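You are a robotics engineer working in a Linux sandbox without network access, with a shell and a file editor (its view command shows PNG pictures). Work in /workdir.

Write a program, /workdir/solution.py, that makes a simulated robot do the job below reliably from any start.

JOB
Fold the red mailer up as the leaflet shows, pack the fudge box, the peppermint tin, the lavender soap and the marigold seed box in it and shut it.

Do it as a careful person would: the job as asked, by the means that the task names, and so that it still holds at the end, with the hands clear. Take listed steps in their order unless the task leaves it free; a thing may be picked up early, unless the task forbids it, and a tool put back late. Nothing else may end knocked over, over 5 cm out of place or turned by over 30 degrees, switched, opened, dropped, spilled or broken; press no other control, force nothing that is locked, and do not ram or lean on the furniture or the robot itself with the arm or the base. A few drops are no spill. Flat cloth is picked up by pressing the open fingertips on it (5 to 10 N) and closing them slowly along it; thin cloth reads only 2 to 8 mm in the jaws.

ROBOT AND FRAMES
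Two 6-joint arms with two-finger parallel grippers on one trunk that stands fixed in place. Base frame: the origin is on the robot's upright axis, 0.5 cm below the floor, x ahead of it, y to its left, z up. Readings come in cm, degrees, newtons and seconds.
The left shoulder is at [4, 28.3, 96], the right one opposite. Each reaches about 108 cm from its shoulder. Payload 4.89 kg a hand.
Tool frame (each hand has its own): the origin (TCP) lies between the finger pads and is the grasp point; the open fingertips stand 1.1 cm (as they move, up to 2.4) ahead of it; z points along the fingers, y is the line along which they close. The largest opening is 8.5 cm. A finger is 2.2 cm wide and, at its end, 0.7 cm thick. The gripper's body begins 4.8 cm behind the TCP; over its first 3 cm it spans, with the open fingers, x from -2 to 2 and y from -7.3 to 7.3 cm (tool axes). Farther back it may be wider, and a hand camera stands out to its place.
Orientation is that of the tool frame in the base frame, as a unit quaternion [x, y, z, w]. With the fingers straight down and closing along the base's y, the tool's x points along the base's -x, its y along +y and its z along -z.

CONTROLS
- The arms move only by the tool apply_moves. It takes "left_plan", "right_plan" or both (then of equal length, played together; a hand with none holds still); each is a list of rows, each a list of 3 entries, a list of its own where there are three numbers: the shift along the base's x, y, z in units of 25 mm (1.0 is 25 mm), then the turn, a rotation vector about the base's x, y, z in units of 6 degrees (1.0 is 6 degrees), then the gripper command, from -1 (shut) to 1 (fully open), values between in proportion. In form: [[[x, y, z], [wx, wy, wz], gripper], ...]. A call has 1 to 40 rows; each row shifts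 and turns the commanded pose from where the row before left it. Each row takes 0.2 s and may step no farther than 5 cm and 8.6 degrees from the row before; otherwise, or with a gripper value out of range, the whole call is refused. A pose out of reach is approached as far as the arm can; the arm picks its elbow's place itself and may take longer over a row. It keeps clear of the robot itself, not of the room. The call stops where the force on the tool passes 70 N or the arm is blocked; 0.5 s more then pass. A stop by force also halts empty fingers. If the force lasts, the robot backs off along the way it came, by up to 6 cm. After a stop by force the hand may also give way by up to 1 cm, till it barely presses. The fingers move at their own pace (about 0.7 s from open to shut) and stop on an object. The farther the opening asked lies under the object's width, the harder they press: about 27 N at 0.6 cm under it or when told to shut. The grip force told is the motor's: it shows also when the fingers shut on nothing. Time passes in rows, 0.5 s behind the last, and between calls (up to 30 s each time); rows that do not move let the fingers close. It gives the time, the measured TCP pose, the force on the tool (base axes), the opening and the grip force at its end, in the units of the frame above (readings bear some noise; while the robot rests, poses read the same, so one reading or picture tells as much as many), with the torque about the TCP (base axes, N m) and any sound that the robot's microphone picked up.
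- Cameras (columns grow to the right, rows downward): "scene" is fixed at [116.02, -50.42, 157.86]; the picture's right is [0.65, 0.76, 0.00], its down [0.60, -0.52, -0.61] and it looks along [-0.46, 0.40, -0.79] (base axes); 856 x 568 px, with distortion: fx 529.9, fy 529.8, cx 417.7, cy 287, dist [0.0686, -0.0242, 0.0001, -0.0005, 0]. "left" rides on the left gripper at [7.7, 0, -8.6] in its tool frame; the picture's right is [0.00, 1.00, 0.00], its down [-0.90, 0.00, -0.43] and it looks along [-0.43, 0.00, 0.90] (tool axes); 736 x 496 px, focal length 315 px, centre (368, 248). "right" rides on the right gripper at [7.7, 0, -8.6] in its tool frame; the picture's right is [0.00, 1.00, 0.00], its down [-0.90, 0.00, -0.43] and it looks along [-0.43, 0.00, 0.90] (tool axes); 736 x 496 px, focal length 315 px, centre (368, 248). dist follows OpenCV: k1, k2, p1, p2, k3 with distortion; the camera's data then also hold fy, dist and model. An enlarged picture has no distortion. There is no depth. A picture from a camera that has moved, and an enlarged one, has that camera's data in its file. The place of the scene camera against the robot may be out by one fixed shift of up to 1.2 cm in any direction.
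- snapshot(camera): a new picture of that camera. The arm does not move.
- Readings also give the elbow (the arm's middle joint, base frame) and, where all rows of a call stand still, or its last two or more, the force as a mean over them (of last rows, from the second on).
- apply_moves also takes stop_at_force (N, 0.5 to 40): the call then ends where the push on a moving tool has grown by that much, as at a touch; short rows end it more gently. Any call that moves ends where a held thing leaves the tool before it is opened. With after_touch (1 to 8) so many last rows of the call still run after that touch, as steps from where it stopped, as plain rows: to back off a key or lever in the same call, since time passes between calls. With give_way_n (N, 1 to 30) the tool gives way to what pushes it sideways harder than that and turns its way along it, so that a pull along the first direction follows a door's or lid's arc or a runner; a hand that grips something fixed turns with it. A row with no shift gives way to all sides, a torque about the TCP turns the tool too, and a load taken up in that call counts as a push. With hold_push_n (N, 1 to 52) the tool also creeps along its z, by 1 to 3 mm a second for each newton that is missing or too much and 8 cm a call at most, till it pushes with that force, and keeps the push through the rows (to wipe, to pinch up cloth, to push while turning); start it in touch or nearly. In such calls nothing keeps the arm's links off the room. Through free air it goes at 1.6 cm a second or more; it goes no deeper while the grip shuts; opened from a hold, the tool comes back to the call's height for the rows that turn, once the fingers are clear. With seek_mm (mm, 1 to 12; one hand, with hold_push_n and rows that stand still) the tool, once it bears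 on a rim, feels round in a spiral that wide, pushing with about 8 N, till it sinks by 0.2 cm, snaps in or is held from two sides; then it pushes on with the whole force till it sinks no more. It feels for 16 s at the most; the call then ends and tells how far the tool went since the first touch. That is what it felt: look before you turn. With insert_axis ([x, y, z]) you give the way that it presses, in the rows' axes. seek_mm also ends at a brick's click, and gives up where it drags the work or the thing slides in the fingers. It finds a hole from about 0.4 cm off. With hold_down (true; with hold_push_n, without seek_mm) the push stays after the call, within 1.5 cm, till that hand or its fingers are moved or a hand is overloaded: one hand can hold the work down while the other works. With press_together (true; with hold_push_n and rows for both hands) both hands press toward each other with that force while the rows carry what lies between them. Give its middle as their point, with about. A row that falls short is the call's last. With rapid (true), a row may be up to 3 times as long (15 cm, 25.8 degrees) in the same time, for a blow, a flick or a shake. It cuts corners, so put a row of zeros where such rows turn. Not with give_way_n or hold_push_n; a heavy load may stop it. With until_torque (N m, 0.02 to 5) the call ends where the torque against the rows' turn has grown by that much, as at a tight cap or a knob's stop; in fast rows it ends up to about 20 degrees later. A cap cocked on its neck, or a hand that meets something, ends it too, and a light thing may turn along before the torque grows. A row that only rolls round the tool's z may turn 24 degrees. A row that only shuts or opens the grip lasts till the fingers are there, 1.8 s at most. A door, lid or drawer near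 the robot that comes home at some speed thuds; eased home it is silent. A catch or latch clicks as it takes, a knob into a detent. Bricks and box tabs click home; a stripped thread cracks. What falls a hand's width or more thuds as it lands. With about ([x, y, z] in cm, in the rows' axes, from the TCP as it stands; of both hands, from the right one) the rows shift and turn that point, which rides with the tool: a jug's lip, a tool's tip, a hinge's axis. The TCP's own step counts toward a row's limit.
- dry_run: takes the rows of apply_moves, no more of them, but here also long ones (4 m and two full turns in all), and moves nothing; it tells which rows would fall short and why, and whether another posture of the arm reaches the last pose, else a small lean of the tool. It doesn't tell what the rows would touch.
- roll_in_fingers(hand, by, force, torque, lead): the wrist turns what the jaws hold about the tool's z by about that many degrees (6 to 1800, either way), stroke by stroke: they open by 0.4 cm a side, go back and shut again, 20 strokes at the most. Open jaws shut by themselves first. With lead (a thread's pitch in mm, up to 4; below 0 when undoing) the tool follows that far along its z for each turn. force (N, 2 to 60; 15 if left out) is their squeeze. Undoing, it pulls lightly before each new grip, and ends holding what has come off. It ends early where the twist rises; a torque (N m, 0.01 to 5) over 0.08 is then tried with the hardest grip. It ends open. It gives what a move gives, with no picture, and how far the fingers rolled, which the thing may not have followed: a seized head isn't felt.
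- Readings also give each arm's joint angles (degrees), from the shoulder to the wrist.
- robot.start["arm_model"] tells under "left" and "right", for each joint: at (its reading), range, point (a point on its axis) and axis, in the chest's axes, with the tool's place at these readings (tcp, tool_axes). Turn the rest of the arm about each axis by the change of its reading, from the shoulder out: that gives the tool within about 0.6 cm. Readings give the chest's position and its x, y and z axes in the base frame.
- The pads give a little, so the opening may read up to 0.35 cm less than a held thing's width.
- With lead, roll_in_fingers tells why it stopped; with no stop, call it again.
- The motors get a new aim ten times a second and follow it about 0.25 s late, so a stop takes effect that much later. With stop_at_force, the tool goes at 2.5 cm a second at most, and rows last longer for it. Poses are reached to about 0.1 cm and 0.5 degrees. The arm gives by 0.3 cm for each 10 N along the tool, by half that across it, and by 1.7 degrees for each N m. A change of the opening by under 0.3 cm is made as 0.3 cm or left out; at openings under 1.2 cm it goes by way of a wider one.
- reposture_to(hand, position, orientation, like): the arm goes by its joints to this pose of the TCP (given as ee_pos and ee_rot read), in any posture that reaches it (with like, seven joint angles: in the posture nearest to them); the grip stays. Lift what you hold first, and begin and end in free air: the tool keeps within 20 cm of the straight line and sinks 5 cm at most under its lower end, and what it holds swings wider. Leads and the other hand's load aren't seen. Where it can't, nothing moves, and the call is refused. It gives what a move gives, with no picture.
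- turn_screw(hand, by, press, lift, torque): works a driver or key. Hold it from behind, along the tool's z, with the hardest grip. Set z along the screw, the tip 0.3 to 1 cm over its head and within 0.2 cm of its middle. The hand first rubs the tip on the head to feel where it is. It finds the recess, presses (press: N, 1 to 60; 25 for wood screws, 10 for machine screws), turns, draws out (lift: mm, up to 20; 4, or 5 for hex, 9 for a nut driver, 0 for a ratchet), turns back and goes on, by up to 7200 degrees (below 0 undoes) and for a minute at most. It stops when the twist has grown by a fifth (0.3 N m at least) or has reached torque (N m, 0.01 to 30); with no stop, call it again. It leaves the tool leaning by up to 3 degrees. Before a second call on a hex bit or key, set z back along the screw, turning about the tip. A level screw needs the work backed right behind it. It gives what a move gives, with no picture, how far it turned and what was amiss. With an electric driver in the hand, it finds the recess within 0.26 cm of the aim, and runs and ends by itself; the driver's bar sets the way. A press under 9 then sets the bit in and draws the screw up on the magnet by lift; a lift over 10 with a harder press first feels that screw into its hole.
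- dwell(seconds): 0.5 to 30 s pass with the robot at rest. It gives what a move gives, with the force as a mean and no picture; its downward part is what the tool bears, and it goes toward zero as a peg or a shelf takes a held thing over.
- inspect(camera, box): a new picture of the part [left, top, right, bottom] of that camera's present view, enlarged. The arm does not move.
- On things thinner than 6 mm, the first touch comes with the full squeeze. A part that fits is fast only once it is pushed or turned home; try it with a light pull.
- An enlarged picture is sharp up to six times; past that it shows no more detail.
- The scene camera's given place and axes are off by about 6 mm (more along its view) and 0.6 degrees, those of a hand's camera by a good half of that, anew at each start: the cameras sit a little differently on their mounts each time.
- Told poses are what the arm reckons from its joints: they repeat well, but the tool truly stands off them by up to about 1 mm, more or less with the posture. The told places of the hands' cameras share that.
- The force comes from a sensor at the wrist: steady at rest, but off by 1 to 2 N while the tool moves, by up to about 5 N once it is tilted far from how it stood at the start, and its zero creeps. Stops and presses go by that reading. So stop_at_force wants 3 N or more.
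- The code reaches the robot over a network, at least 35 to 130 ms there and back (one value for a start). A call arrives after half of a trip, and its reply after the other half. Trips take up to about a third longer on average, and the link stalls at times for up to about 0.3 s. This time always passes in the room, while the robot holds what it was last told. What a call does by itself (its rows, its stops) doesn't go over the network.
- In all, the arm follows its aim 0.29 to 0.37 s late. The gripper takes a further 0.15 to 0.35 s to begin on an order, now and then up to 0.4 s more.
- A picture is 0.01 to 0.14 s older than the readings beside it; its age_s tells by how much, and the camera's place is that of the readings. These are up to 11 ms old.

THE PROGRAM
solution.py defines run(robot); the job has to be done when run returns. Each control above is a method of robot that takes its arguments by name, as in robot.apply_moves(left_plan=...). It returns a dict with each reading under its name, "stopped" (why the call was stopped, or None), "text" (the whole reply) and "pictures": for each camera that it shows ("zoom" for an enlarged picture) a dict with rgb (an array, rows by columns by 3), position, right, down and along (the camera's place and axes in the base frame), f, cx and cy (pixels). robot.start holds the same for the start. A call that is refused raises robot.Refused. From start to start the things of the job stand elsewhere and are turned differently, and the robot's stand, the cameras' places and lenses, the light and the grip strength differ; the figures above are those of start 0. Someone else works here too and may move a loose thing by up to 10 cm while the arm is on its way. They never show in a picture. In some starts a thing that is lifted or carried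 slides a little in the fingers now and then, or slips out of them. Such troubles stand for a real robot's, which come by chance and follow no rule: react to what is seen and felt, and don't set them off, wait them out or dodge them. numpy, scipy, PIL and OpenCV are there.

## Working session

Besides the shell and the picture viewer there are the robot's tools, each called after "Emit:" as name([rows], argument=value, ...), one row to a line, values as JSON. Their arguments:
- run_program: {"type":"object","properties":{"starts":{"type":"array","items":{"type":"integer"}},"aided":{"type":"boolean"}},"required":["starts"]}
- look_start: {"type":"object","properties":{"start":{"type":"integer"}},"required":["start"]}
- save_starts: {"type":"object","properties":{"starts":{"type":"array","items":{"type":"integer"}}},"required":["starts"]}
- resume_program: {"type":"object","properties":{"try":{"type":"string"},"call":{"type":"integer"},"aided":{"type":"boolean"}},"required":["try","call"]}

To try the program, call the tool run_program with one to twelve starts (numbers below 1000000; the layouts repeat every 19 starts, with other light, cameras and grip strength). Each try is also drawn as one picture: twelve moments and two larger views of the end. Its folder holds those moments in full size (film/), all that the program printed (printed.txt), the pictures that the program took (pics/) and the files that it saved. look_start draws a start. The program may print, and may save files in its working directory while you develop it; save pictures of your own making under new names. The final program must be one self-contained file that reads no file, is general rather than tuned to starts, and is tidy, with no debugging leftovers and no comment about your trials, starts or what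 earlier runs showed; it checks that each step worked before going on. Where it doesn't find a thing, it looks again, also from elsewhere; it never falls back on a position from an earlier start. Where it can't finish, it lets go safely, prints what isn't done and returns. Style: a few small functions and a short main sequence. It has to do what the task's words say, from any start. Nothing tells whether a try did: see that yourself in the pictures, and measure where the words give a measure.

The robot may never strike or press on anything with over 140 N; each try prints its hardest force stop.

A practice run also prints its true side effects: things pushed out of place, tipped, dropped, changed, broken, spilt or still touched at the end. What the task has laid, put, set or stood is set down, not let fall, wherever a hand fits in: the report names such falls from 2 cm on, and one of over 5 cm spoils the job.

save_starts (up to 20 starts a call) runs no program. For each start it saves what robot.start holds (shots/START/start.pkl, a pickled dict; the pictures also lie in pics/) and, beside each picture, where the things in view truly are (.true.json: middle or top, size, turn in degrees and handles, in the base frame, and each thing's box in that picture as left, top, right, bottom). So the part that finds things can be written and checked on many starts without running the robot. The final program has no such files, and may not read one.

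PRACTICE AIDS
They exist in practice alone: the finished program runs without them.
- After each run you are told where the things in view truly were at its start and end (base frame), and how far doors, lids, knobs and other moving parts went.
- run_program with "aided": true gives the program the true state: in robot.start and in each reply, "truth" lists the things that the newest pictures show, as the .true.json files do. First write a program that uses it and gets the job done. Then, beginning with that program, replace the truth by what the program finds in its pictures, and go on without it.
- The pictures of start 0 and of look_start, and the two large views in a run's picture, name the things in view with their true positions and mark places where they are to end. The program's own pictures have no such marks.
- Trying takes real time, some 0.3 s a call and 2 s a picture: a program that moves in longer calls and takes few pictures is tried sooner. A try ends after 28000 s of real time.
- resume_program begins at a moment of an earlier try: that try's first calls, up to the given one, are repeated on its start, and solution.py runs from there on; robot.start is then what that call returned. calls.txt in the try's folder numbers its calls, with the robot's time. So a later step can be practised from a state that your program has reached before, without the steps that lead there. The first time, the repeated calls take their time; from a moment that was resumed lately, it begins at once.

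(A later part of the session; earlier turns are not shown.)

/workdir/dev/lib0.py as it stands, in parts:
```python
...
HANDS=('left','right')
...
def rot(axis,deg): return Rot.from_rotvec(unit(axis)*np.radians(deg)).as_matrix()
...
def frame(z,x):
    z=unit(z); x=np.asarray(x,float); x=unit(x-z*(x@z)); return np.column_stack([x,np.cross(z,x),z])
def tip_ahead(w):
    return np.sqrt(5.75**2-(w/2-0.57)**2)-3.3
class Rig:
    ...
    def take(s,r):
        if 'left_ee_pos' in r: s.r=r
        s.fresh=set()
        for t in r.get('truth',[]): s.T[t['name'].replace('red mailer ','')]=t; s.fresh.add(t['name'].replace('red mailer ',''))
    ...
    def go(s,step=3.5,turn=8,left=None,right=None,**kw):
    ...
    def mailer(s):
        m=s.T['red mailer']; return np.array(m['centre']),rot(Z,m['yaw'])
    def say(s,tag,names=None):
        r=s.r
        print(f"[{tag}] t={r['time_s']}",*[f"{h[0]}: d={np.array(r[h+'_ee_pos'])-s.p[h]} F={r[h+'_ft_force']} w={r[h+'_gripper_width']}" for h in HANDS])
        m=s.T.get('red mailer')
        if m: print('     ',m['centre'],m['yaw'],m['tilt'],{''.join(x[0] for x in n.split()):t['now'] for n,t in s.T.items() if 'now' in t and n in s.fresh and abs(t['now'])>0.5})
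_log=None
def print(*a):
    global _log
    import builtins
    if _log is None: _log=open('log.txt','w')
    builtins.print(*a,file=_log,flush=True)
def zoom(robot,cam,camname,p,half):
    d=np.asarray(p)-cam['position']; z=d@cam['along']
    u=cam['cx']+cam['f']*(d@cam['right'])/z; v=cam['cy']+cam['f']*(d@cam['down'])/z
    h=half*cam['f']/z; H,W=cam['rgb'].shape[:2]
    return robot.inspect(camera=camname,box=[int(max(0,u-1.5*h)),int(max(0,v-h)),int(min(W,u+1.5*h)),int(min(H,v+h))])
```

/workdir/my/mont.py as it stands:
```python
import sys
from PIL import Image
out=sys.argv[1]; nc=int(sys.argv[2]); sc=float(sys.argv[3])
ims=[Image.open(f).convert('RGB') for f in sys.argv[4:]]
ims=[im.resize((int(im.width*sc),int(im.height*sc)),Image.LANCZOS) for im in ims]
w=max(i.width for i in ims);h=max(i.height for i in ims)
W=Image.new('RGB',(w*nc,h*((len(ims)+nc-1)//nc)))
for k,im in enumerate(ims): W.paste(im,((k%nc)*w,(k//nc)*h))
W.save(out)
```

```bash
cd /workdir; d=$(ls -d runs/* | tail -1); ls $d; cat $d/log.txt; ls $d/pics; python3 my/mont.py my/a.png 2 0.9 runs/004_start3/pics/00[1-9]_left.png $d/pics/*zoom.png
```

```text
calls.txt
film
film.png
log.txt
pics
printed.txt
solution.py
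[above] t=3.7 l: d=[ 0.04 -0.05  0.  ] F=[0.0, 0.7, 0.9] w=0.0 r: d=[-0.03  0.01  0.02] F=[0.2, 0.4, -0.5] w=0.0
      [69.7, -4.1, 73.7] -1.0 0 {}
[touch] t=5.3 l: d=[ 0.06 -0.06  0.63] F=[-2.4, 1.5, 12.2] w=0.0 r: d=[-0.07 -0.01  0.01] F=[0.6, -0.1, -0.2] w=0.0
      [69.7, -4.1, 73.7] -1.0 0 {}
[r in -13] t=7.0 l: d=[ 0.06 -0.06  0.63] F=[-2.1, 1.3, 12.5] w=0.0 r: d=[-0.1  -0.06  0.04] F=[-0.3, 0.2, -0.2] w=0.0
      [69.7, -4.1, 73.7] -1.0 0 {}
[r in -12.9] t=8.3 l: d=[ 0.08 -0.05  0.63] F=[-1.7, 1.8, 12.7] w=0.0 r: d=[-0.03 -0.08  0.05] F=[-0.8, -2.5, 1.4] w=0.0
      [69.7, -4.1, 73.7] -1.0 0 {}
[r in -12.8] t=9.6 l: d=[ 0.08 -0.04  0.63] F=[-1.8, 2.0, 12.4] w=0.0 r: d=[-0.05 -0.17  0.06] F=[1.1, -3.0, -0.3] w=0.0
      [69.7, -4.1, 73.7] -1.0 0 {}
[r in -12.7] t=10.8 l: d=[0.11 0.   0.63] F=[-1.3, 3.0, 12.3] w=0.0 r: d=[-0.04 -0.23  0.03] F=[0.3, -4.3, 1.5] w=0.0
      [69.7, -4.0, 73.7] -1.0 0 {}
[arc 3] t=12.2 l: d=[0.13 0.03 0.63] F=[-1.1, 3.3, 12.5] w=0.0 r: d=[-0.02 -0.24 -0.02] F=[0.7, -4.5, -1.1] w=0.0
      [69.7, -4.0, 73.7] -1.0 0 {'fw': 2.6}
[arc 6] t=13.4 l: d=[0.13 0.05 0.63] F=[-1.6, 4.1, 12.8] w=0.0 r: d=[-0.02 -0.23 -0.05] F=[1.9, -4.9, -1.6] w=0.0
      [69.7, -4.0, 73.7] -1.0 0 {'fw': 5.1}
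[arc 10] t=14.9 l: d=[0.15 0.02 0.63] F=[-0.7, 2.9, 12.6] w=0.0 r: d=[-0.03 -0.02  0.  ] F=[0.1, 0.1, -0.4] w=0.0
      [69.8, -4.0, 73.7] -1.0 0 {}
[arc 15] t=16.4 l: d=[0.15 0.01 0.63] F=[-0.9, 2.8, 12.7] w=0.0 r: d=[-0.13 -0.01 -0.08] F=[0.0, 0.0, -0.7] w=0.0
      [69.8, -4.0, 73.7] -1.0 0 {}
[arc 20] t=18.1 l: d=[0.15 0.01 0.63] F=[-0.7, 2.7, 12.7] w=0.0 r: d=[-0.1  -0.   -0.02] F=[0.0, -0.2, -0.4] w=0.0
      [69.8, -4.0, 73.7] -1.0 0 {}
[arc 30] t=19.8 l: d=[0.15 0.01 0.63] F=[-0.7, 2.7, 12.2] w=0.0 r: d=[-0.1   0.01 -0.03] F=[0.0, 0.5, 0.0] w=0.0
      [69.8, -4.0, 73.7] -1.0 0 {}
[arc 45] t=21.7 l: d=[0.15 0.01 0.63] F=[-0.4, 2.8, 12.4] w=0.0 r: d=[-0.08 -0.03 -0.02] F=[-0.3, 0.1, -0.2] w=0.0
      [69.8, -4.0, 73.7] -1.0 0 {}
[arc 60] t=23.6 l: d=[0.15 0.01 0.63] F=[-0.8, 2.9, 12.4] w=0.0 r: d=[-0.15  0.   -0.02] F=[-0.2, 0.3, -0.1] w=0.0
      [69.8, -4.0, 73.7] -1.0 0 {}
[off] t=25.9 l: d=[0.15 0.01 0.63] F=[-0.8, 2.8, 12.6] w=0.0 r: d=[-0.17 -0.05 -0.  ] F=[-0.2, 0.3, -0.5] w=0.0
      [69.8, -4.0, 73.7] -1.0 0 {}
[later] t=36.4 l: d=[0.15 0.   0.63] F=[-0.6, 2.5, 12.5] w=0.0 r: d=[-0.17 -0.05 -0.01] F=[-0.1, 0.2, -0.1] w=0.0
      [69.8, -4.0, 73.7] -1.0 0 {}
[later] t=36.4 l: d=[0.15 0.   0.63] F=[-0.6, 2.5, 12.5] w=0.0 r: d=[-0.17 -0.05 -0.01] F=[-0.1, 0.2, -0.1] w=0.0
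      [69.8, -4.0, 73.7] -1.0 0 {}
64.97511553764343
000_left.json
000_left.png
000_right.json
000_right.png
000_scene.json
000_scene.png
009_zoom.json
009_zoom.png
013_zoom.json
013_zoom.png
020_zoom.json
020_zoom.png
025_scene.json
025_scene.png
```

View /workdir/my/a.png

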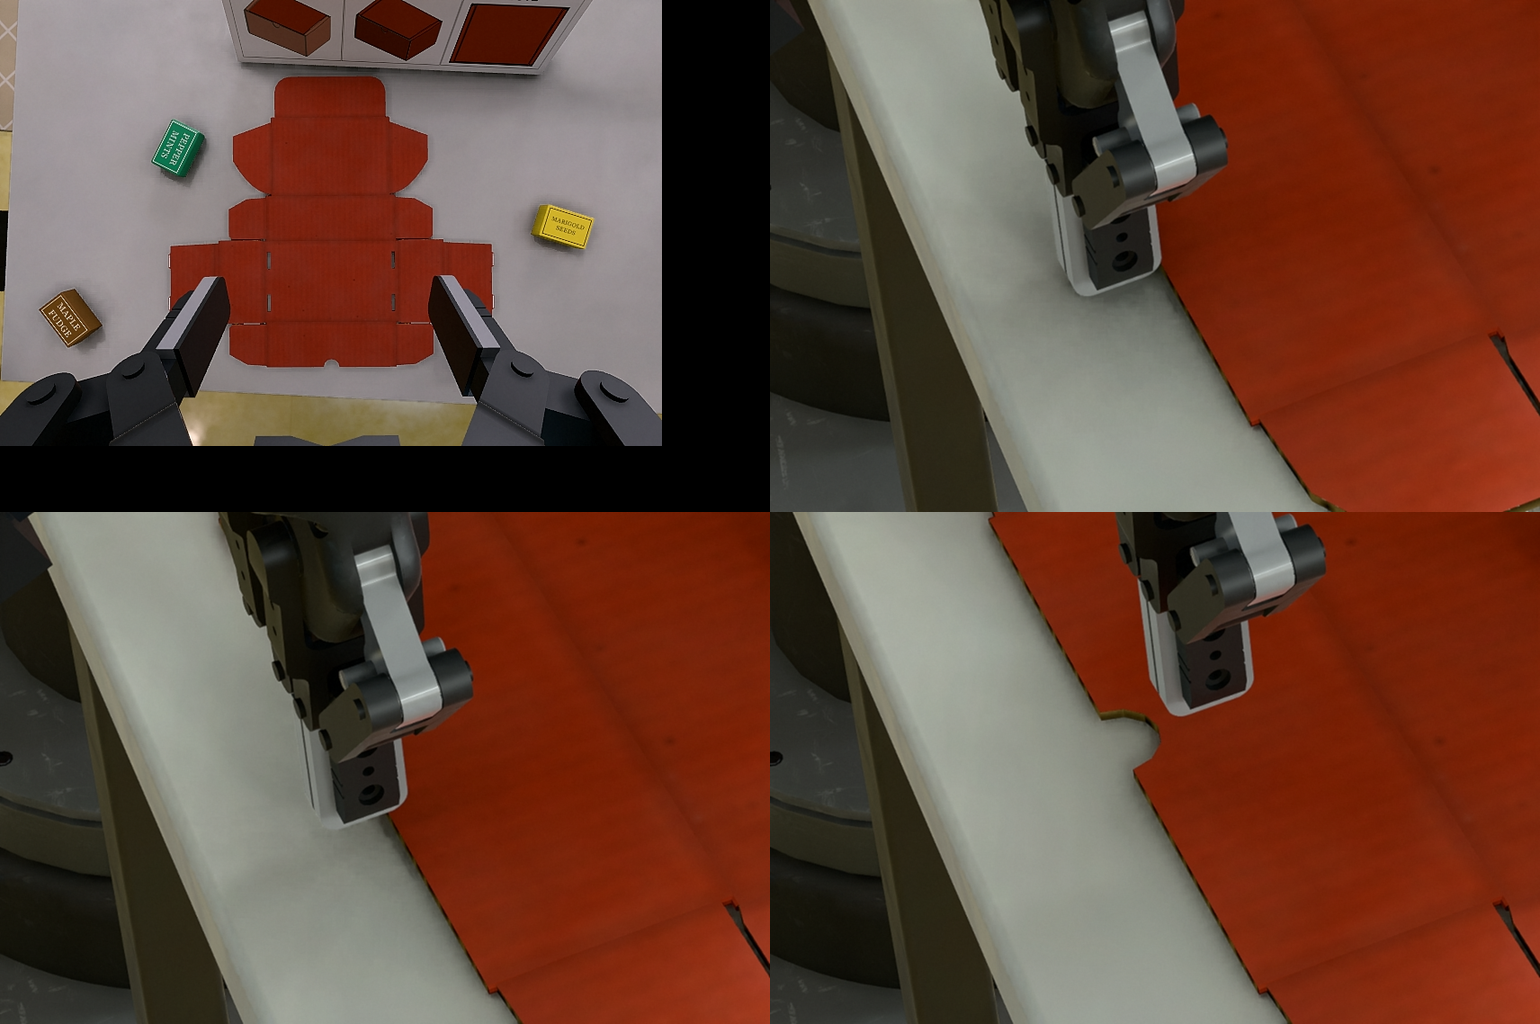

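```bash
cd /workdir && python3 - <<'E'
s=open('dev/lib0.py').read()
a=s.index("    def say(s"); b=s.index("_log=None")
s=s[:a]+'''    def say(s,tag,names=None):
        r=s.r; m=s.T.get('red mailer')
        print(f"[{tag}] t={r['time_s']}",*[f"{h[0]}: d={np.array(r[h+'_ee_pos'])-s.p[h]} F={r[h+'_ft_force']}" for h in HANDS],
            m['centre'],m['yaw'],m['tilt'],' '.join(''.join(x[0] for x in n.split())+'='+str(t['now']) for n,t in s.T.items() if 'now' in t and n in s.fresh and abs(t['now'])>0.5))
'''+s[b:]
open('dev/lib0.py','w').write(s)
E
cat > dev/e1.py <<'E'
def run(robot):
    g=Rig(robot); c,M=g.mailer(); zt=c[2]-0.15
    P=lambda x,y,z: np.array([c[0],c[1],zt])+M@[x,y,z]
    def tip(p,R,w=0): return (p-R[:,2]*tip_ahead(w),R,w)
    t0=time.time()
    sc=robot.start['pictures']['scene']
    RL=frame(-Z,M@Y)
    RL=rot(M@X,-20)@RL
    RR=frame(-Z,M@-Y)
    r=g.go(left=[tip(P(3,3.5,10),RL),tip(P(3,3.5,1.5),RL)],right=[tip(P(3,-14.5,8),RR),tip(P(3,-13.5,1),RR)]); g.say('above')
    r=g.go(left=[tip(P(3,3.5,-0.6),RL)],right=[tip(P(3,-13.5,0.02),RR)],step=0.3); g.say('touch')
    arc=lambda a,rr: tip(P(3,-5.65-1.1-rr*np.cos(np.radians(a)),0.02+rr*np.sin(np.radians(a))),RR)
    r=g.go(right=[arc(0,5.5)]*3,step=0.3); g.say(f'r in')
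    for aa in ((2,4,6,8,10),(13,16,20),(25,30),(35,40,45)):
        r=g.go(right=[arc(a,5.5) for a in aa]+[arc(aa[-1],5.5)]*2,step=0.6); g.say(f'arc {aa[-1]}')
    zoom(robot,sc,'scene',P(3,-12,4),6)
    r=g.go(right=[arc(45,7.5),tip(P(3,-15,5),RR)],step=1); g.say(f'off')
    g.take(robot.dwell(seconds=5)); g.say('later')
    RT=rot(M@X,40)@RR
    r=g.go(right=[tip(P(3,-15,0.8),RT),tip(P(3,-11.5,0.8),RT),tip(P(3,-9,3),RT),tip(P(3,-9,3),RT)],step=1); g.say(f'under')
    r=g.go(right=[tip(P(3,-6.9,3.5),RR)]*4,step=1); g.say(f'90')
    r=g.go(right=[tip(P(3,-12,3.5),RR)],step=1); g.say(f'off')
    g.take(robot.dwell(seconds=5)); g.say('later')
    for a in (105,120,135):
        r=g.go(right=[tip(P(3,-6.9+3.5*np.tan(np.radians(a-90)),3.5),RR)]*4,step=1); g.say(f'{a}')
        r=g.go(right=[tip(P(3,-11,3.5),RR)]*4,step=1); g.say(f'off')
    g.take(robot.dwell(seconds=20)); g.say('later')
    r=g.go(right=[tip(P(3,-6.9+3.5*np.tan(np.radians(a-90)),3.5),RR)]*4,step=1); g.say(f'{a}')
    g.take(robot.dwell(seconds=10)); g.say('held')
    r=g.go(right=[tip(P(3,-11,3.5),RR)]*4,step=1); g.say(f'off')
    print(time.time()-t0)
E
cat dev/lib0.py dev/e1.py > solution.py
```

```text
(no output)
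```

Emit:
run_program(starts=[3], aided=true)

```text
start 3: the program ran to its end; ended at 89 s after 24 calls; force stops 0; side effects: gift box is still touched; picture: runs/006_start3/film.png
truly, at the start (base frame, cm): red mailer middle [69.7, -4.1, 73.7], turned -1.0 degrees; fudge box middle [33.9, -8.0, 74.6], turned -54.0 degrees; red mailer inside top [69.7, -3.7, 73.9], turned -1.0 degrees; peppermint tin middle [49.2, 14.8, 74.5], turned -118.0 degrees; lavender soap middle [89.2, -14.9, 74.6], turned -79.0 degrees; marigold seed box middle [101.6, 2.8, 74.4], turned -19.0 degrees; red mailer tuck flap middle [70.1, 21.6, 73.7], turned to -0.0 degrees (shut 90.0, open 0.0); red mailer lid middle [70.0, 13.4, 73.7], turned to -0.0 degrees (shut 90.0, open 0.0); red mailer left lid wing middle [59.5, 13.6, 73.7], turned to 0.0 degrees (shut 90.0, open 0.0); mailer leaflet middle [79.2, 35.0, 86.9], turned -4.0 degrees; red mailer back wall middle [69.8, 4.7, 73.7], turned to -0.0 degrees (shut 90.0, open 0.0); red mailer right lid wing middle [80.5, 13.2, 73.7], turned to 0.0 degrees (shut 90.0, open 0.0); red mailer left back ear middle [58.3, 4.8, 73.7], turned to 0.0 degrees (shut 90.0, open 0.0); red mailer right back ear middle [81.3, 4.4, 73.7], turned to 0.0 degrees (shut 90.0, open 0.0); red mailer left front ear middle [58.0, -12.5, 73.7], turned to -0.0 degrees (shut 90.0, open 0.0); red mailer front wall middle [69.5, -12.8, 73.7], turned to 0.0 degrees (shut 90.0, open 0.0)
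truly, at the end (base frame, cm): red mailer middle [69.9, -3.9, 73.7], turned -2.0 degrees; fudge box middle [33.9, -8.0, 74.6], turned -54.0 degrees; red mailer inside top [69.9, -3.5, 73.9], turned -2.0 degrees; peppermint tin middle [49.2, 14.8, 74.5], turned -118.0 degrees; lavender soap middle [89.2, -14.9, 74.6], turned -79.0 degrees; marigold seed box middle [101.6, 2.8, 74.4], turned -19.0 degrees; red mailer back wall middle [70.1, 4.9, 73.7], turned to 0.0 degrees (shut 90.0, open 0.0); red mailer front wall middle [69.7, -10.1, 76.8], turned to 78.7 degrees (shut 90.0, open 0.0); red mailer right back ear middle [81.6, 4.5, 73.7], turned to 0.0 degrees (shut 90.0, open 0.0); red mailer right front ear middle [81.2, -10.4, 76.7], turned to -0.0 degrees (shut 90.0, open 0.0); red mailer right outer wall middle [82.4, -4.2, 73.7], turned to 0.1 degrees (shut 90.0, open 0.0); red mailer lid middle [70.4, 13.6, 73.7], turned to -0.0 degrees (shut 90.0, open 0.0); red mailer right wall top middle [85.9, -4.3, 73.7], turned to -0.0 degrees (shut 90.0, open 0.0); red mailer left back ear middle [58.6, 5.1, 73.7], turned to 0.0 degrees (shut 90.0, open 0.0); red mailer right lid wing middle [80.9, 13.3, 73.7], turned to 0.0 degrees (shut 90.0, open 0.0); red mailer left front ear middle [58.2, -9.8, 76.7], turned to -0.0 degrees (shut 90.0, open 0.0)
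truly, parts that move: red mailer tuck flap turns from 90 (shut) to 0 (open) degrees: -0 at the start, -0 to -0 on the way, -0 at the end; red mailer lid turns from 90 (shut) to 0 (open) degrees: -0 at the start, -0 to -0 on the way, -0 at the end; red mailer left lid wing turns from 90 (shut) to 0 (open) degrees: 0 at the start, 0 to 0 on the way, 0 at the end; red mailer back wall turns from 90 (shut) to 0 (open) degrees: -0 at the start, -0 to 1.5 on the way, 0 at the end; red mailer right lid wing turns from 90 (shut) to 0 (open) degrees: 0 at the start, 0 to 0 on the way, 0 at the end; red mailer left back ear turns from 90 (shut) to 0 (open) degrees: 0 at the start, 0 to 0 on the way, 0 at the end; red mailer right back ear turns from 90 (shut) to 0 (open) degrees: 0 at the start, 0 to 0 on the way, 0 at the end; red mailer left front ear turns from 90 (shut) to 0 (open) degrees: -0 at the start, -0 to -0 on the way, -0 at the end
```

```bash
cd /workdir; d=$(ls -d runs/* | tail -1); cat $d/log.txt
```

```text
[above] t=3.7 l: d=[-0.02  0.01  0.01] F=[-0.1, 1.1, 1.3] r: d=[-0.07 -0.01  0.04] F=[0.0, 0.3, -0.3] [69.7, -4.1, 73.7] -1.0 0 
[touch] t=5.8 l: d=[0.04 0.   1.21] F=[-4.6, 1.1, 23.6] r: d=[-0.11 -0.01  0.05] F=[0.1, 0.0, -0.1] [69.7, -4.1, 73.7] -1.0 0 
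[r in] t=7.8 l: d=[0.14 0.24 1.21] F=[-2.6, 7.3, 24.4] r: d=[-0.04 -0.44  0.02] F=[0.0, -10.1, 0.9] [69.8, -3.8, 73.7] -1.0 0 
[arc 10] t=9.9 l: d=[0.15 0.24 1.21] F=[-2.8, 7.2, 24.3] r: d=[-0.02 -0.43 -0.11] F=[0.0, -9.1, -1.4] [69.8, -3.8, 73.7] -1.0 0 fw=7.6
[arc 20] t=11.6 l: d=[0.17 0.28 1.24] F=[-2.7, 8.1, 24.9] r: d=[-0.03 -0.5   0.01] F=[0.1, -12.3, -1.5] [69.8, -3.7, 73.9] -1.0 2 bw=1.5 fw=12.7
[arc 30] t=13.1 l: d=[0.2  0.33 1.2 ] F=[-2.1, 9.6, 24.2] r: d=[-0.04 -0.43 -0.03] F=[0.8, -11.0, -0.1] [69.9, -3.7, 73.7] -1.0 0 fw=25.6
[arc 45] t=14.7 l: d=[0.2  0.33 1.2 ] F=[-1.7, 9.1, 23.9] r: d=[-0.04 -0.47  0.22] F=[0.4, -11.4, 3.7] [69.9, -3.7, 73.7] -1.0 0 fw=40.4
[off] t=16.5 l: d=[0.22 0.19 1.21] F=[-1.1, 5.1, 22.9] r: d=[-0.09 -0.01 -0.02] F=[0.2, -0.5, -0.4] [69.9, -3.8, 73.7] -2.0 0 fw=15.6
[later] t=22.0 l: d=[0.22 0.19 1.21] F=[-1.0, 4.7, 23.0] r: d=[-0.12  0.    0.02] F=[0.2, -0.3, 0.2] [69.9, -3.8, 73.7] -2.0 0 fw=15.6
[under] t=25.7 l: d=[0.22 0.16 1.21] F=[-0.8, 4.2, 22.7] r: d=[-0.03 -0.25  0.03] F=[-0.6, -4.8, -0.8] [69.9, -3.9, 73.7] -2.0 0 fw=51.0
[90] t=28.0 l: d=[0.22 0.16 1.21] F=[-0.8, 4.3, 22.7] r: d=[-0.08 -0.14  0.05] F=[2.3, -2.6, 0.3] [69.9, -3.9, 73.7] -2.0 0 fw=86.3
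[off] t=29.8 l: d=[0.22 0.16 1.21] F=[-0.9, 4.6, 22.9] r: d=[-0.05 -0.12  0.04] F=[0.1, 0.2, -0.2] [69.9, -3.9, 73.7] -2.0 0 fw=42.6
[later] t=35.4 l: d=[0.22 0.15 1.21] F=[-0.8, 4.1, 22.8] r: d=[-0.07 -0.1   0.03] F=[-0.1, 0.4, 0.3] [69.9, -3.9, 73.7] -2.0 0 fw=42.6
[105] t=38.0 l: d=[0.23 0.17 1.21] F=[-0.7, 4.7, 23.0] r: d=[ 0.03 -0.24  0.11] F=[2.0, -5.1, 2.3] [69.9, -3.8, 73.7] -1.0 0 fw=96.5
[off] t=40.5 l: d=[0.23 0.17 1.21] F=[-0.7, 4.8, 22.8] r: d=[ 0.02 -0.1   0.04] F=[0.1, 0.9, 0.1] [69.9, -3.9, 73.7] -1.0 0 fw=48.3
[120] t=43.2 l: d=[0.23 0.17 1.22] F=[-1.1, 4.8, 23.6] r: d=[ 0.06 -0.3  -0.03] F=[1.0, -5.6, -0.2] [69.9, -3.8, 73.8] -1.0 1 bw=0.6 fw=113.6
[off] t=45.9 l: d=[0.23 0.16 1.21] F=[-0.8, 4.5, 23.0] r: d=[-0.02 -0.09  0.06] F=[0.3, -0.4, -0.2] [69.9, -3.9, 73.7] -1.0 0 fw=57.4
[135] t=48.7 l: d=[0.23 0.16 1.21] F=[-0.7, 4.4, 23.3] r: d=[ 0.03 -0.18 -0.01] F=[-0.8, -4.0, -0.1] [69.9, -3.9, 73.7] -1.0 0 fw=132.7
[off] t=51.6 l: d=[0.23 0.16 1.21] F=[-0.8, 4.8, 23.3] r: d=[ 0.   -0.09  0.01] F=[0.4, 0.3, -0.2] [69.9, -3.9, 73.7] -1.0 0 fw=68.5
[later] t=72.2 l: d=[0.24 0.14 1.2 ] F=[-0.9, 4.0, 23.3] r: d=[-0.01 -0.09  0.01] F=[0.5, 0.4, -0.3] [69.9, -3.9, 73.7] -2.0 0 fw=68.5
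[135] t=75.0 l: d=[0.24 0.14 1.2 ] F=[-0.5, 3.7, 23.0] r: d=[ 0.05 -0.15  0.02] F=[-0.7, -3.2, 1.4] [69.9, -3.9, 73.7] -2.0 0 fw=132.8
[held] t=85.6 l: d=[0.24 0.14 1.2 ] F=[-0.6, 3.9, 22.9] r: d=[ 0.06 -0.14  0.01] F=[-0.7, -3.0, 0.8] [69.9, -3.9, 73.7] -2.0 0 fw=132.9
[off] t=88.5 l: d=[0.24 0.14 1.2 ] F=[-0.5, 3.5, 22.8] r: d=[-0.02 -0.06 -0.01] F=[0.3, 0.3, -0.3] [69.9, -3.9, 73.7] -2.0 0 fw=78.7
136.60869312286377
```

```bash
cd /workdir && cat > dev/e1.py <<'E'
def run(robot):
    g=Rig(robot); c,M=g.mailer(); zt=c[2]-0.15
    P=lambda x,y,z: np.array([c[0],c[1],zt])+M@[x,y,z]
    def tip(p,R,w=0): return (p-R[:,2]*tip_ahead(w),R,w)
    t0=time.time()
    sc=robot.start['pictures']['scene']
    RL=frame(-Z,M@Y)
    RL=rot(M@X,-20)@RL
    RR=frame(-Z,M@-Y)
    r=g.go(left=[tip(P(3,4,10),RL),tip(P(3,4,1.5),RL)],right=[tip(P(3,-14.5,8),RR),tip(P(3,-13.5,1),RR)])
    r=g.go(left=[tip(P(3,4,-0.6),RL)],right=[tip(P(3,-13.5,0.0),RR)],step=0.5)
    arc=lambda a,rr: tip(P(3,-5.65-1.1-rr*np.cos(np.radians(a)),0.0+rr*np.sin(np.radians(a))),RR)
    r=g.go(right=[arc(a,5.5) for a in (0,0,3,6,10,15,20,27,35,42,50,60)],step=1); g.say(f'arc')
    RT=rot(M@X,30)@RR
    def face(a,rr,R):
        a=np.radians(a); 
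        p=P(3,-5.65-rr*np.cos(a)-0.15*np.sin(a),0.15+rr*np.sin(a)-0.15*np.cos(a))
        return tip(p+1.1*R[:,0],R)
    r=g.go(right=[arc(60,7.5),tip(P(3,-15,5),RR),tip(P(3,-15,1),RT)],step=2); g.say(f'off')
    r=g.go(right=[face(a,4.5,RT) for a in range(20,151,10)],step=2); g.say('150')
    back=[face(a,4.5,RT) for a in (130,110,90,70,60)]
    r=g.go(right=back,step=2); g.say('off')
    for t in (0,2,4,8):
        r=g.go(right=back[::-1]+[face(150,4.5,RT)],step=2)
        if t: g.take(robot.dwell(seconds=t))
        g.say(f'held {t}')
        r=g.go(right=back,step=2); g.say('off')
    r=g.go(right=back[::-1]+[face(150,4.5,RT)],step=2)
    for a in (160,170,180):
        r=g.go(right=[face(a,4.5,RT)]*3,step=2); g.say(a)
    zoom(robot,sc,'scene',P(3,-4,2),8)
    r=g.go(right=[face(150,4.5,RT)]+back,step=2); g.say('off')
    print(time.time()-t0)
E
cat dev/lib0.py dev/e1.py > solution.py
```

```text
(no output)
```

Emit:
run_program(starts=[22,16], aided=true)

```text
start 22: the program ran to its end; ended at 57 s after 23 calls; force stops 0; side effects: gift box is still touched; picture: runs/007_start22/film.png
truly, at the start (base frame, cm): red mailer middle [69.7, -4.1, 73.7], turned -1.0 degrees; fudge box middle [33.9, -8.0, 74.6], turned -54.0 degrees; red mailer inside top [69.7, -3.7, 73.9], turned -1.0 degrees; peppermint tin middle [49.2, 14.8, 74.5], turned -118.0 degrees; lavender soap middle [89.2, -14.9, 74.6], turned -79.0 degrees; marigold seed box middle [101.6, 2.8, 74.4], turned -19.0 degrees; red mailer left front ear middle [58.0, -12.5, 73.7], turned to -0.0 degrees (shut 90.0, open 0.0); red mailer front wall middle [69.5, -12.8, 73.7], turned to 0.0 degrees (shut 90.0, open 0.0); red mailer left lid wing middle [59.5, 13.6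, 73.7], turned to 0.0 degrees (shut 90.0, open 0.0); red mailer left back ear middle [58.3, 4.8, 73.7], turned to 0.0 degrees (shut 90.0, open 0.0); red mailer left outer wall middle [57.2, -3.8, 73.7], turned to -0.0 degrees (shut 90.0, open 0.0); red mailer left wall top middle [53.7, -3.8, 73.7], turned to 0.0 degrees (shut 90.0, open 0.0); red mailer left inner wall middle [50.3, -3.7, 73.7], turned to 0.0 degrees (shut 90.0, open 0.0); red mailer lid middle [70.0, 13.4, 73.7], turned to -0.0 degrees (shut 90.0, open 0.0); red mailer tuck flap middle [70.1, 21.6, 73.7], turned to -0.0 degrees (shut 90.0, open 0.0); red mailer right front ear middle [81.0, -13.0, 73.7], turned to -0.0 degrees (shut 90.0, open 0.0)
truly, at the end (base frame, cm): red mailer middle [69.8, -3.8, 73.7], turned -1.0 degrees; fudge box middle [33.9, -8.0, 74.6], turned -54.0 degrees; red mailer inside top [69.8, -3.4, 73.9], turned -1.0 degrees; peppermint tin middle [49.2, 14.8, 74.5], turned -118.0 degrees; lavender soap middle [89.2, -14.9, 74.6], turned -79.0 degrees; marigold seed box middle [101.6, 2.8, 74.4], turned -19.0 degrees; red mailer back wall middle [69.9, 5.0, 73.7], turned to -0.0 degrees (shut 90.0, open 0.0); red mailer front wall middle [69.6, -12.6, 73.8], turned to 0.2 degrees (shut 90.0, open 0.0); red mailer right back ear middle [81.4, 4.6, 73.7], turned to 0.0 degrees (shut 90.0, open 0.0); red mailer right front ear middle [81.1, -12.7, 73.8], turned to 0.6 degrees (shut 90.0, open 0.0); red mailer right outer wall middle [82.3, -4.0, 73.8], turned to 0.4 degrees (shut 90.0, open 0.0); red mailer lid middle [70.1, 13.6, 73.7], turned to 0.1 degrees (shut 90.0, open 0.0); red mailer right wall top middle [85.8, -4.1, 73.8], turned to -0.0 degrees (shut 90.0,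 open 0.0); red mailer right lid wing middle [80.6, 13.5, 73.7], turned to 0.0 degrees (shut 90.0, open 0.0); red mailer left front ear middle [58.1, -12.3, 73.8], turned to 0.6 degrees (shut 90.0, open 0.0); red mailer left back ear middle [58.4, 5.0, 73.7], turned to 0.0 degrees (shut 90.0, open 0.0)
truly, parts that move: red mailer left front ear turns from 90 (shut) to 0 (open) degrees: -0 at the start, -0 to 0.6 on the way, 0.6 at the end; red mailer front wall turns from 90 (shut) to 0 (open) degrees: 0 at the start, 0 to 0.2 on the way, 0.2 at the end; red mailer left lid wing turns from 90 (shut) to 0 (open) degrees: 0 at the start, 0 to 0 on the way, 0 at the end; red mailer left back ear turns from 90 (shut) to 0 (open) degrees: 0 at the start, 0 to 0 on the way, 0 at the end; red mailer left outer wall turns from 90 (shut) to 0 (open) degrees: -0 at the start, -0 to 0.3 on the way, 0.3 at the end; red mailer left wall top turns from 90 (shut) to 0 (open) degrees: 0 at the start, 0 to 0 on the way, 0 at the end; red mailer left inner wall turns from 90 (shut) to 0 (open) degrees: 0 at the start, 0 to 0 on the way, 0 at the end; red mailer lid turns from 90 (shut) to 0 (open) degrees: -0 at the start, -0 to 0.1 on the way, 0.1 at the end

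start 16: the program ran to its end; ended at 55 s after 23 calls; force stops 0; side effects: gift box is still touched; picture: runs/007_start16/film.png
truly, at the start (base frame, cm): red mailer middle [65.3, -7.8, 74.0], turned 2.0 degrees; fudge box middle [36.1, -20.1, 74.8], turned -16.0 degrees; red mailer inside top [65.3, -7.4, 74.1], turned 2.0 degrees; peppermint tin middle [43.9, 4.2, 74.7], turned 127.0 degrees; lavender soap middle [105.0, -12.7, 74.8], turned -98.0 degrees; marigold seed box middle [93.5, -3.8, 74.8], turned -144.0 degrees; mailer leaflet middle [69.7, 32.5, 87.1], turned -2.0 degrees; red mailer tuck flap middle [64.2, 17.9, 74.0], turned to -0.0 degrees (shut 90.0, open 0.0); red mailer right lid wing middle [75.1, 10.1, 74.0], turned to 0.0 degrees (shut 90.0, open 0.0); red mailer lid middle [64.6, 9.6, 74.0], turned to -0.0 degrees (shut 90.0, open 0.0); red mailer left lid wing middle [54.0, 9.2, 74.0], turned to 0.0 degrees (shut 90.0, open 0.0); red mailer right back ear middle [76.4, 1.3, 74.0], turned to 0.0 degrees (shut 90.0, open 0.0); red mailer back wall middle [64.9, 1.0, 74.0], turned to -0.0 degrees (shut 90.0, open 0.0); red mailer front wall middle [65.7, -16.6, 74.0], turned to 0.0 degrees (shut 90.0, open 0.0); red mailer left front ear middle [54.2, -17.0, 74.0], turned to -0.0 degrees (shut 90.0, open 0.0); red mailer right front ear middle [77.1, -16.0, 74.0], turned to -0.0 degrees (shut 90.0, open 0.0)
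truly, at the end (base frame, cm): red mailer middle [65.6, -7.7, 74.0], turned 3.0 degrees; fudge box middle [36.1, -20.1, 74.8], turned -16.0 degrees; red mailer inside top [65.5, -7.3, 74.1], turned 3.0 degrees; peppermint tin middle [43.9, 4.2, 74.7], turned 127.0 degrees; lavender soap middle [105.0, -12.7, 74.8], turned -98.0 degrees; marigold seed box middle [93.5, -3.8, 74.8], turned -144.0 degrees; red mailer back wall middle [65.1, 1.1, 74.0], turned to 0.0 degrees (shut 90.0, open 0.0); red mailer front wall middle [65.8, -13.3, 77.1], turned to 91.5 degrees (shut 90.0, open 0.0); red mailer right front ear middle [76.9, -14.3, 77.0], turned to -37.1 degrees (shut 90.0, open 0.0); red mailer right back ear middle [76.6, 1.5, 74.0], turned to 0.0 degrees (shut 90.0, open 0.0); red mailer right outer wall middle [78.0, -7.1, 74.0], turned to 0.0 degrees (shut 90.0, open 0.0); red mailer lid middle [64.7, 9.7, 74.0], turned to 0.0 degrees (shut 90.0, open 0.0); red mailer left front ear middle [54.9, -15.3, 77.0], turned to -37.1 degrees (shut 90.0, open 0.0); red mailer right wall top middle [81.5, -6.9, 74.0], turned to -0.0 degrees (shut 90.0, open 0.0); red mailer right lid wing middle [75.2, 10.3, 74.0], turned to 0.0 degrees (shut 90.0, open 0.0); red mailer left back ear middle [53.7, 0.4, 74.0], turned to 0.0 degrees (shut 90.0, open 0.0)
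truly, parts that move: red mailer tuck flap turns from 90 (shut) to 0 (open) degrees: -0 at the start, -0 to -0 on the way, -0 at the end; red mailer right lid wing turns from 90 (shut) to 0 (open) degrees: 0 at the start, 0 to 0 on the way, 0 at the end; red mailer lid turns from 90 (shut) to 0 (open) degrees: -0 at the start, -0 to -0 on the way, 0 at the end; red mailer left lid wing turns from 90 (shut) to 0 (open) degrees: 0 at the start, 0 to 0 on the way, 0 at the end; red mailer right back ear turns from 90 (shut) to 0 (open) degrees: 0 at the start, 0 to 0 on the way, 0 at the end; red mailer back wall turns from 90 (shut) to 0 (open) degrees: -0 at the start, -0 to -0 on the way, 0 at the end; red mailer front wall turns from 90 (shut) to 0 (open) degrees: 0 at the start, 0 to 160.6 on the way, 91.5 at the end; red mailer left front ear turns from 90 (shut) to 0 (open) degrees: -0 at the start, -76.1 to -0 on the way, -37.1 at the end
```

```bash
cd /workdir; for d in $(ls -d runs/* | tail -2); do cat $d/log.txt | sed 's/l: d.*r: //'; done
```

```text
[arc] t=8.8 d=[-0.02 -0.43  0.46] F=[-1.5, -11.1, 8.0] [65.5, -7.4, 74.0] 2.0 0 fw=54.6 row=0.6
[off] t=11.3 d=[-0.09 -0.05  0.13] F=[-1.7, -0.7, 1.5] [65.5, -7.7, 74.0] 2.0 0 fw=23.4 row=0.6
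[150] t=15.2 d=[-0.03 -0.19  0.55] F=[-2.5, -6.5, 9.6] [65.5, -7.6, 74.0] 2.0 0 fw=140.9 lfe=-11.8 rfe=-11.8
[off] t=16.9 d=[-0.09 -0.05  0.12] F=[-1.6, -0.9, 0.8] [65.5, -7.7, 74.0] 2.0 0 fw=70.9 lfe=-0.8 rfe=-0.8
[held 0] t=18.9 d=[-0.02 -0.25  0.46] F=[-3.3, -7.6, 8.5] [65.5, -7.6, 74.0] 2.0 0 fw=141.2 lfe=-12.4 rfe=-12.4
[off] t=20.6 d=[-0.11 -0.03  0.08] F=[-1.6, -0.6, 0.6] [65.5, -7.7, 74.0] 2.0 0 fw=74.2 lfe=-0.9 rfe=-0.9
[held 2] t=25.1 d=[-0.01 -0.21  0.39] F=[-2.3, -7.7, 7.9] [65.5, -7.6, 74.0] 2.0 0 fw=142.1 lfe=-14.9 rfe=-14.9
[off] t=26.8 d=[-0.06 -0.04  0.09] F=[-1.6, -0.6, 1.0] [65.5, -7.7, 74.0] 2.0 0 fw=81.2 lfe=-0.9 rfe=-0.9
[held 4] t=33.3 d=[-0.03 -0.25  0.39] F=[-2.0, -7.8, 7.6] [65.5, -7.6, 74.0] 2.0 0 fw=142.1 lfe=-14.9 rfe=-14.9
[off] t=35.0 d=[-0.1  -0.06  0.06] F=[-1.4, -0.6, 1.0] [65.5, -7.7, 74.0] 2.0 0 fw=84.0 lfe=-0.9 rfe=-0.9
[held 8] t=45.5 d=[-0.01 -0.2   0.39] F=[-2.4, -7.1, 7.8] [65.6, -7.6, 74.0] 3.0 0 fw=142.3 lfe=-16.4 rfe=-16.4
[off] t=47.2 d=[-0.08 -0.06  0.06] F=[-1.5, -0.6, 1.1] [65.5, -7.7, 74.0] 3.0 0 fw=84.8 lfe=-4.8 rfe=-4.8
[160] t=50.4 d=[-0.02 -0.29  0.68] F=[-3.1, -9.4, 14.3] [65.6, -7.6, 74.0] 3.0 0 fw=148.2 lfe=-31.6 rfe=-31.6
[170] t=51.7 d=[ 0.01 -0.33  1.23] F=[-5.7, -7.9, 26.5] [65.6, -7.6, 74.0] 3.0 0 fw=152.7 lfe=-49.0 rfe=-49.0
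[180] t=53.1 d=[ 0.02 -0.29  1.71] F=[-9.2, -8.8, 38.7] [65.6, -7.6, 74.0] 3.0 0 fw=160.6 lfe=-76.1 rfe=-76.1
[off] t=55.2 d=[-0.07 -0.07  0.05] F=[-1.3, -0.7, 1.0] [65.6, -7.7, 74.0] 3.0 0 fw=91.5 lfe=-37.1 rfe=-37.1
91.94917583465576
[arc] t=9.8 d=[-0.   -0.08  0.03] F=[-1.1, 0.0, 0.7] [69.8, -3.8, 73.7] -1.0 0 lfe=0.6 rfe=0.6
[off] t=12.5 d=[-0.04 -0.12 -0.03] F=[-0.1, 1.2, 0.2] [69.8, -3.8, 73.7] -1.0 0 rfe=0.6
[150] t=16.4 d=[-0.01 -0.06 -0.01] F=[-0.4, 0.3, 0.4] [69.8, -3.8, 73.7] -1.0 0 lfe=0.6 rfe=0.6
[off] t=18.1 d=[-0.02 -0.07 -0.03] F=[0.2, 1.0, -0.1] [69.8, -3.8, 73.7] -1.0 0 lfe=0.6 rfe=0.6
[held 0] t=20.1 d=[-0.07 -0.05 -0.03] F=[-0.2, 0.7, 0.2] [69.8, -3.8, 73.7] -1.0 0 lfe=0.6 rfe=0.6
[off] t=21.8 d=[-0.06 -0.1  -0.06] F=[-0.6, 1.3, 0.9] [69.8, -3.8, 73.7] -1.0 0 lfe=0.6 rfe=0.6
[held 2] t=26.4 d=[-0.07 -0.09  0.  ] F=[0.2, 0.2, 0.4] [69.8, -3.8, 73.7] -1.0 0 lfe=0.6 rfe=0.6
[off] t=28.1 d=[-0.05 -0.04 -0.05] F=[0.5, 1.5, 0.3] [69.8, -3.8, 73.7] -1.0 0 lfe=0.6 rfe=0.6
[held 4] t=34.6 d=[-0.06 -0.06 -0.01] F=[0.0, 0.3, 0.3] [69.8, -3.8, 73.7] -1.0 0 lfe=0.6 rfe=0.6
[off] t=36.4 d=[-0.01 -0.06 -0.03] F=[-0.1, 0.7, 0.0] [69.8, -3.8, 73.7] -1.0 0 lfe=0.6 rfe=0.6
[held 8] t=46.9 d=[-0.06 -0.1  -0.03] F=[0.0, 0.2, 0.7] [69.8, -3.8, 73.7] -1.0 0 lfe=0.6 rfe=0.6
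[off] t=48.6 d=[-0.04 -0.07 -0.06] F=[-0.1, 0.8, 0.4] [69.8, -3.8, 73.7] -1.0 0 lfe=0.6 rfe=0.6
[160] t=51.9 d=[-0.11 -0.06 -0.03] F=[-0.1, 0.7, 0.3] [69.8, -3.8, 73.7] -1.0 0 lfe=0.6 rfe=0.6
[170] t=53.2 d=[-0.   -0.11  0.31] F=[-2.0, -0.9, 7.4] [69.8, -3.8, 73.7] -1.0 0 lfe=0.6 rfe=0.6
[180] t=54.5 d=[ 0.02 -0.18  1.05] F=[-5.8, -3.0, 24.1] [69.8, -3.8, 73.7] -1.0 0 lfe=0.6 rfe=0.6
[off] t=56.7 d=[-0.02 -0.07 -0.06] F=[-0.4, 1.0, 0.1] [69.8, -3.8, 73.7] -1.0 0 lfe=0.6 rfe=0.6
76.25345873832703
```

```bash
cd /workdir && cat > dev/e1.py <<'E'
def run(robot):
    g=Rig(robot); c,M=g.mailer(); zt=c[2]-0.15
    P=lambda x,y,z: np.array([c[0],c[1],zt])+M@[x,y,z]
    def tip(p,R,w=0): return (p-R[:,2]*tip_ahead(w),R,w)
    t0=time.time()
    sc=robot.start['pictures']['scene']
    RL=frame(-Z,M@Y)
    RL=rot(M@X,-20)@RL
    RR=frame(-Z,M@-Y)
    r=g.go(left=[tip(P(3,2,10),RL),tip(P(3,2,1.5),RL)],right=[tip(P(3,-14.5,8),RR),tip(P(3,-13.5,1),RR)])
    r=g.go(left=[tip(P(3,2,-0.6),RL)],right=[tip(P(3,-13.5,0.3),RR)],step=0.5)
    for z in (0.1,0,-0.1,-0.2):
        g.go(right=[tip(P(3,-13.5,z),RR)]*3); g.say(z)
    for name,R,half,z0,rr in (('x',RR,1.1,0,5.5),('x',RR,1.1,-0.2,5.5),('y',frame(-Z,-M@X),0.8,-0.2,5.5)):
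        g.go(right=[tip(P(3,-14,1),R)],step=2)
        g.go(right=[tip(P(3,-13.5,z0),R)],step=2)
        arc=lambda a: tip(P(3,-5.65-half-rr*np.cos(np.radians(a)),z0+rr*np.sin(np.radians(a))),R)
        for a in (0,4,8,12,16,20):
            r=g.go(right=[arc(a)]*3,step=1); g.say(f'{name} {z0} arc {a}')
        g.go(right=[tip(P(3,-14,2),R)],step=2)
    print(time.time()-t0)
E
cat dev/lib0.py dev/e1.py > solution.py
```

```text
(no output)
```

Emit:
run_program(starts=[22], aided=true)

```text
start 22: the program ran to its end; ended at 48 s after 33 calls; force stops 0; side effects: gift box is still touched; picture: runs/008_start22/film.png
truly, at the start (base frame, cm): red mailer middle [69.7, -4.1, 73.7], turned -1.0 degrees; fudge box middle [33.9, -8.0, 74.6], turned -54.0 degrees; red mailer inside top [69.7, -3.7, 73.9], turned -1.0 degrees; peppermint tin middle [49.2, 14.8, 74.5], turned -118.0 degrees; lavender soap middle [89.2, -14.9, 74.6], turned -79.0 degrees; marigold seed box middle [101.6, 2.8, 74.4], turned -19.0 degrees; red mailer left front ear middle [58.0, -12.5, 73.7], turned to -0.0 degrees (shut 90.0, open 0.0); red mailer front wall middle [69.5, -12.8, 73.7], turned to 0.0 degrees (shut 90.0, open 0.0); red mailer left lid wing middle [59.5, 13.6, 73.7], turned to 0.0 degrees (shut 90.0, open 0.0); red mailer left back ear middle [58.3, 4.8, 73.7], turned to 0.0 degrees (shut 90.0, open 0.0); red mailer left outer wall middle [57.2, -3.8, 73.7], turned to -0.0 degrees (shut 90.0, open 0.0); red mailer left wall top middle [53.7, -3.8, 73.7], turned to 0.0 degrees (shut 90.0, open 0.0); red mailer left inner wall middle [50.3, -3.7, 73.7], turned to 0.0 degrees (shut 90.0, open 0.0); red mailer lid middle [70.0, 13.4, 73.7],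 turned to -0.0 degrees (shut 90.0, open 0.0); red mailer tuck flap middle [70.1, 21.6, 73.7], turned to -0.0 degrees (shut 90.0, open 0.0); red mailer right front ear middle [81.0, -13.0, 73.7], turned to -0.0 degrees (shut 90.0, open 0.0)
truly, at the end (base frame, cm): red mailer middle [69.8, -3.8, 73.7], turned -1.0 degrees; fudge box middle [33.9, -8.0, 74.6], turned -54.0 degrees; red mailer inside top [69.8, -3.4, 73.9], turned -1.0 degrees; peppermint tin middle [49.2, 14.8, 74.5], turned -118.0 degrees; lavender soap middle [89.2, -14.9, 74.6], turned -79.0 degrees; marigold seed box middle [101.6, 2.8, 74.4], turned -19.0 degrees; red mailer back wall middle [69.9, 5.1, 73.7], turned to 0.0 degrees (shut 90.0, open 0.0); red mailer front wall middle [69.6, -12.5, 73.8], turned to 0.5 degrees (shut 90.0, open 0.0); red mailer right outer wall middle [82.3, -4.0, 73.7], turned to 0.0 degrees (shut 90.0, open 0.0); red mailer right back ear middle [81.4, 4.7, 73.7], turned to 0.0 degrees (shut 90.0, open 0.0); red mailer right front ear middle [81.1, -12.6, 73.8], turned to 0.0 degrees (shut 90.0, open 0.0); red mailer right wall top middle [85.8, -4.0, 73.7], turned to -0.0 degrees (shut 90.0, open 0.0); red mailer lid middle [70.1, 13.7, 73.7], turned to -0.0 degrees (shut 90.0, open 0.0); red mailer left front ear middle [58.1, -12.2, 73.8], turned to 0.0 degrees (shut 90.0, open 0.0); red mailer left back ear middle [58.4, 5.1, 73.7], turned to 0.0 degrees (shut 90.0, open 0.0); red mailer left outer wall middle [57.3, -3.6, 73.7], turned to 0.0 degrees (shut 90.0, open 0.0)
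truly, parts that move: red mailer left front ear turns from 90 (shut) to 0 (open) degrees: -0 at the start, -0 to -0 on the way, 0 at the end; red mailer front wall turns from 90 (shut) to 0 (open) degrees: 0 at the start, 0 to 13.4 on the way, 0.5 at the end; red mailer left lid wing turns from 90 (shut) to 0 (open) degrees: 0 at the start, 0 to 0 on the way, 0 at the end; red mailer left back ear turns from 90 (shut) to 0 (open) degrees: 0 at the start, 0 to 0 on the way, 0 at the end; red mailer left outer wall turns from 90 (shut) to 0 (open) degrees: -0 at the start, -0 to -0 on the way, 0 at the end; red mailer left wall top turns from 90 (shut) to 0 (open) degrees: 0 at the start, 0 to 0 on the way, 0 at the end; red mailer left inner wall turns from 90 (shut) to 0 (open) degrees: 0 at the start, 0 to 0 on the way, 0 at the end; red mailer lid turns from 90 (shut) to 0 (open) degrees: -0 at the start, -0 to -0 on the way, -0 at the end
```

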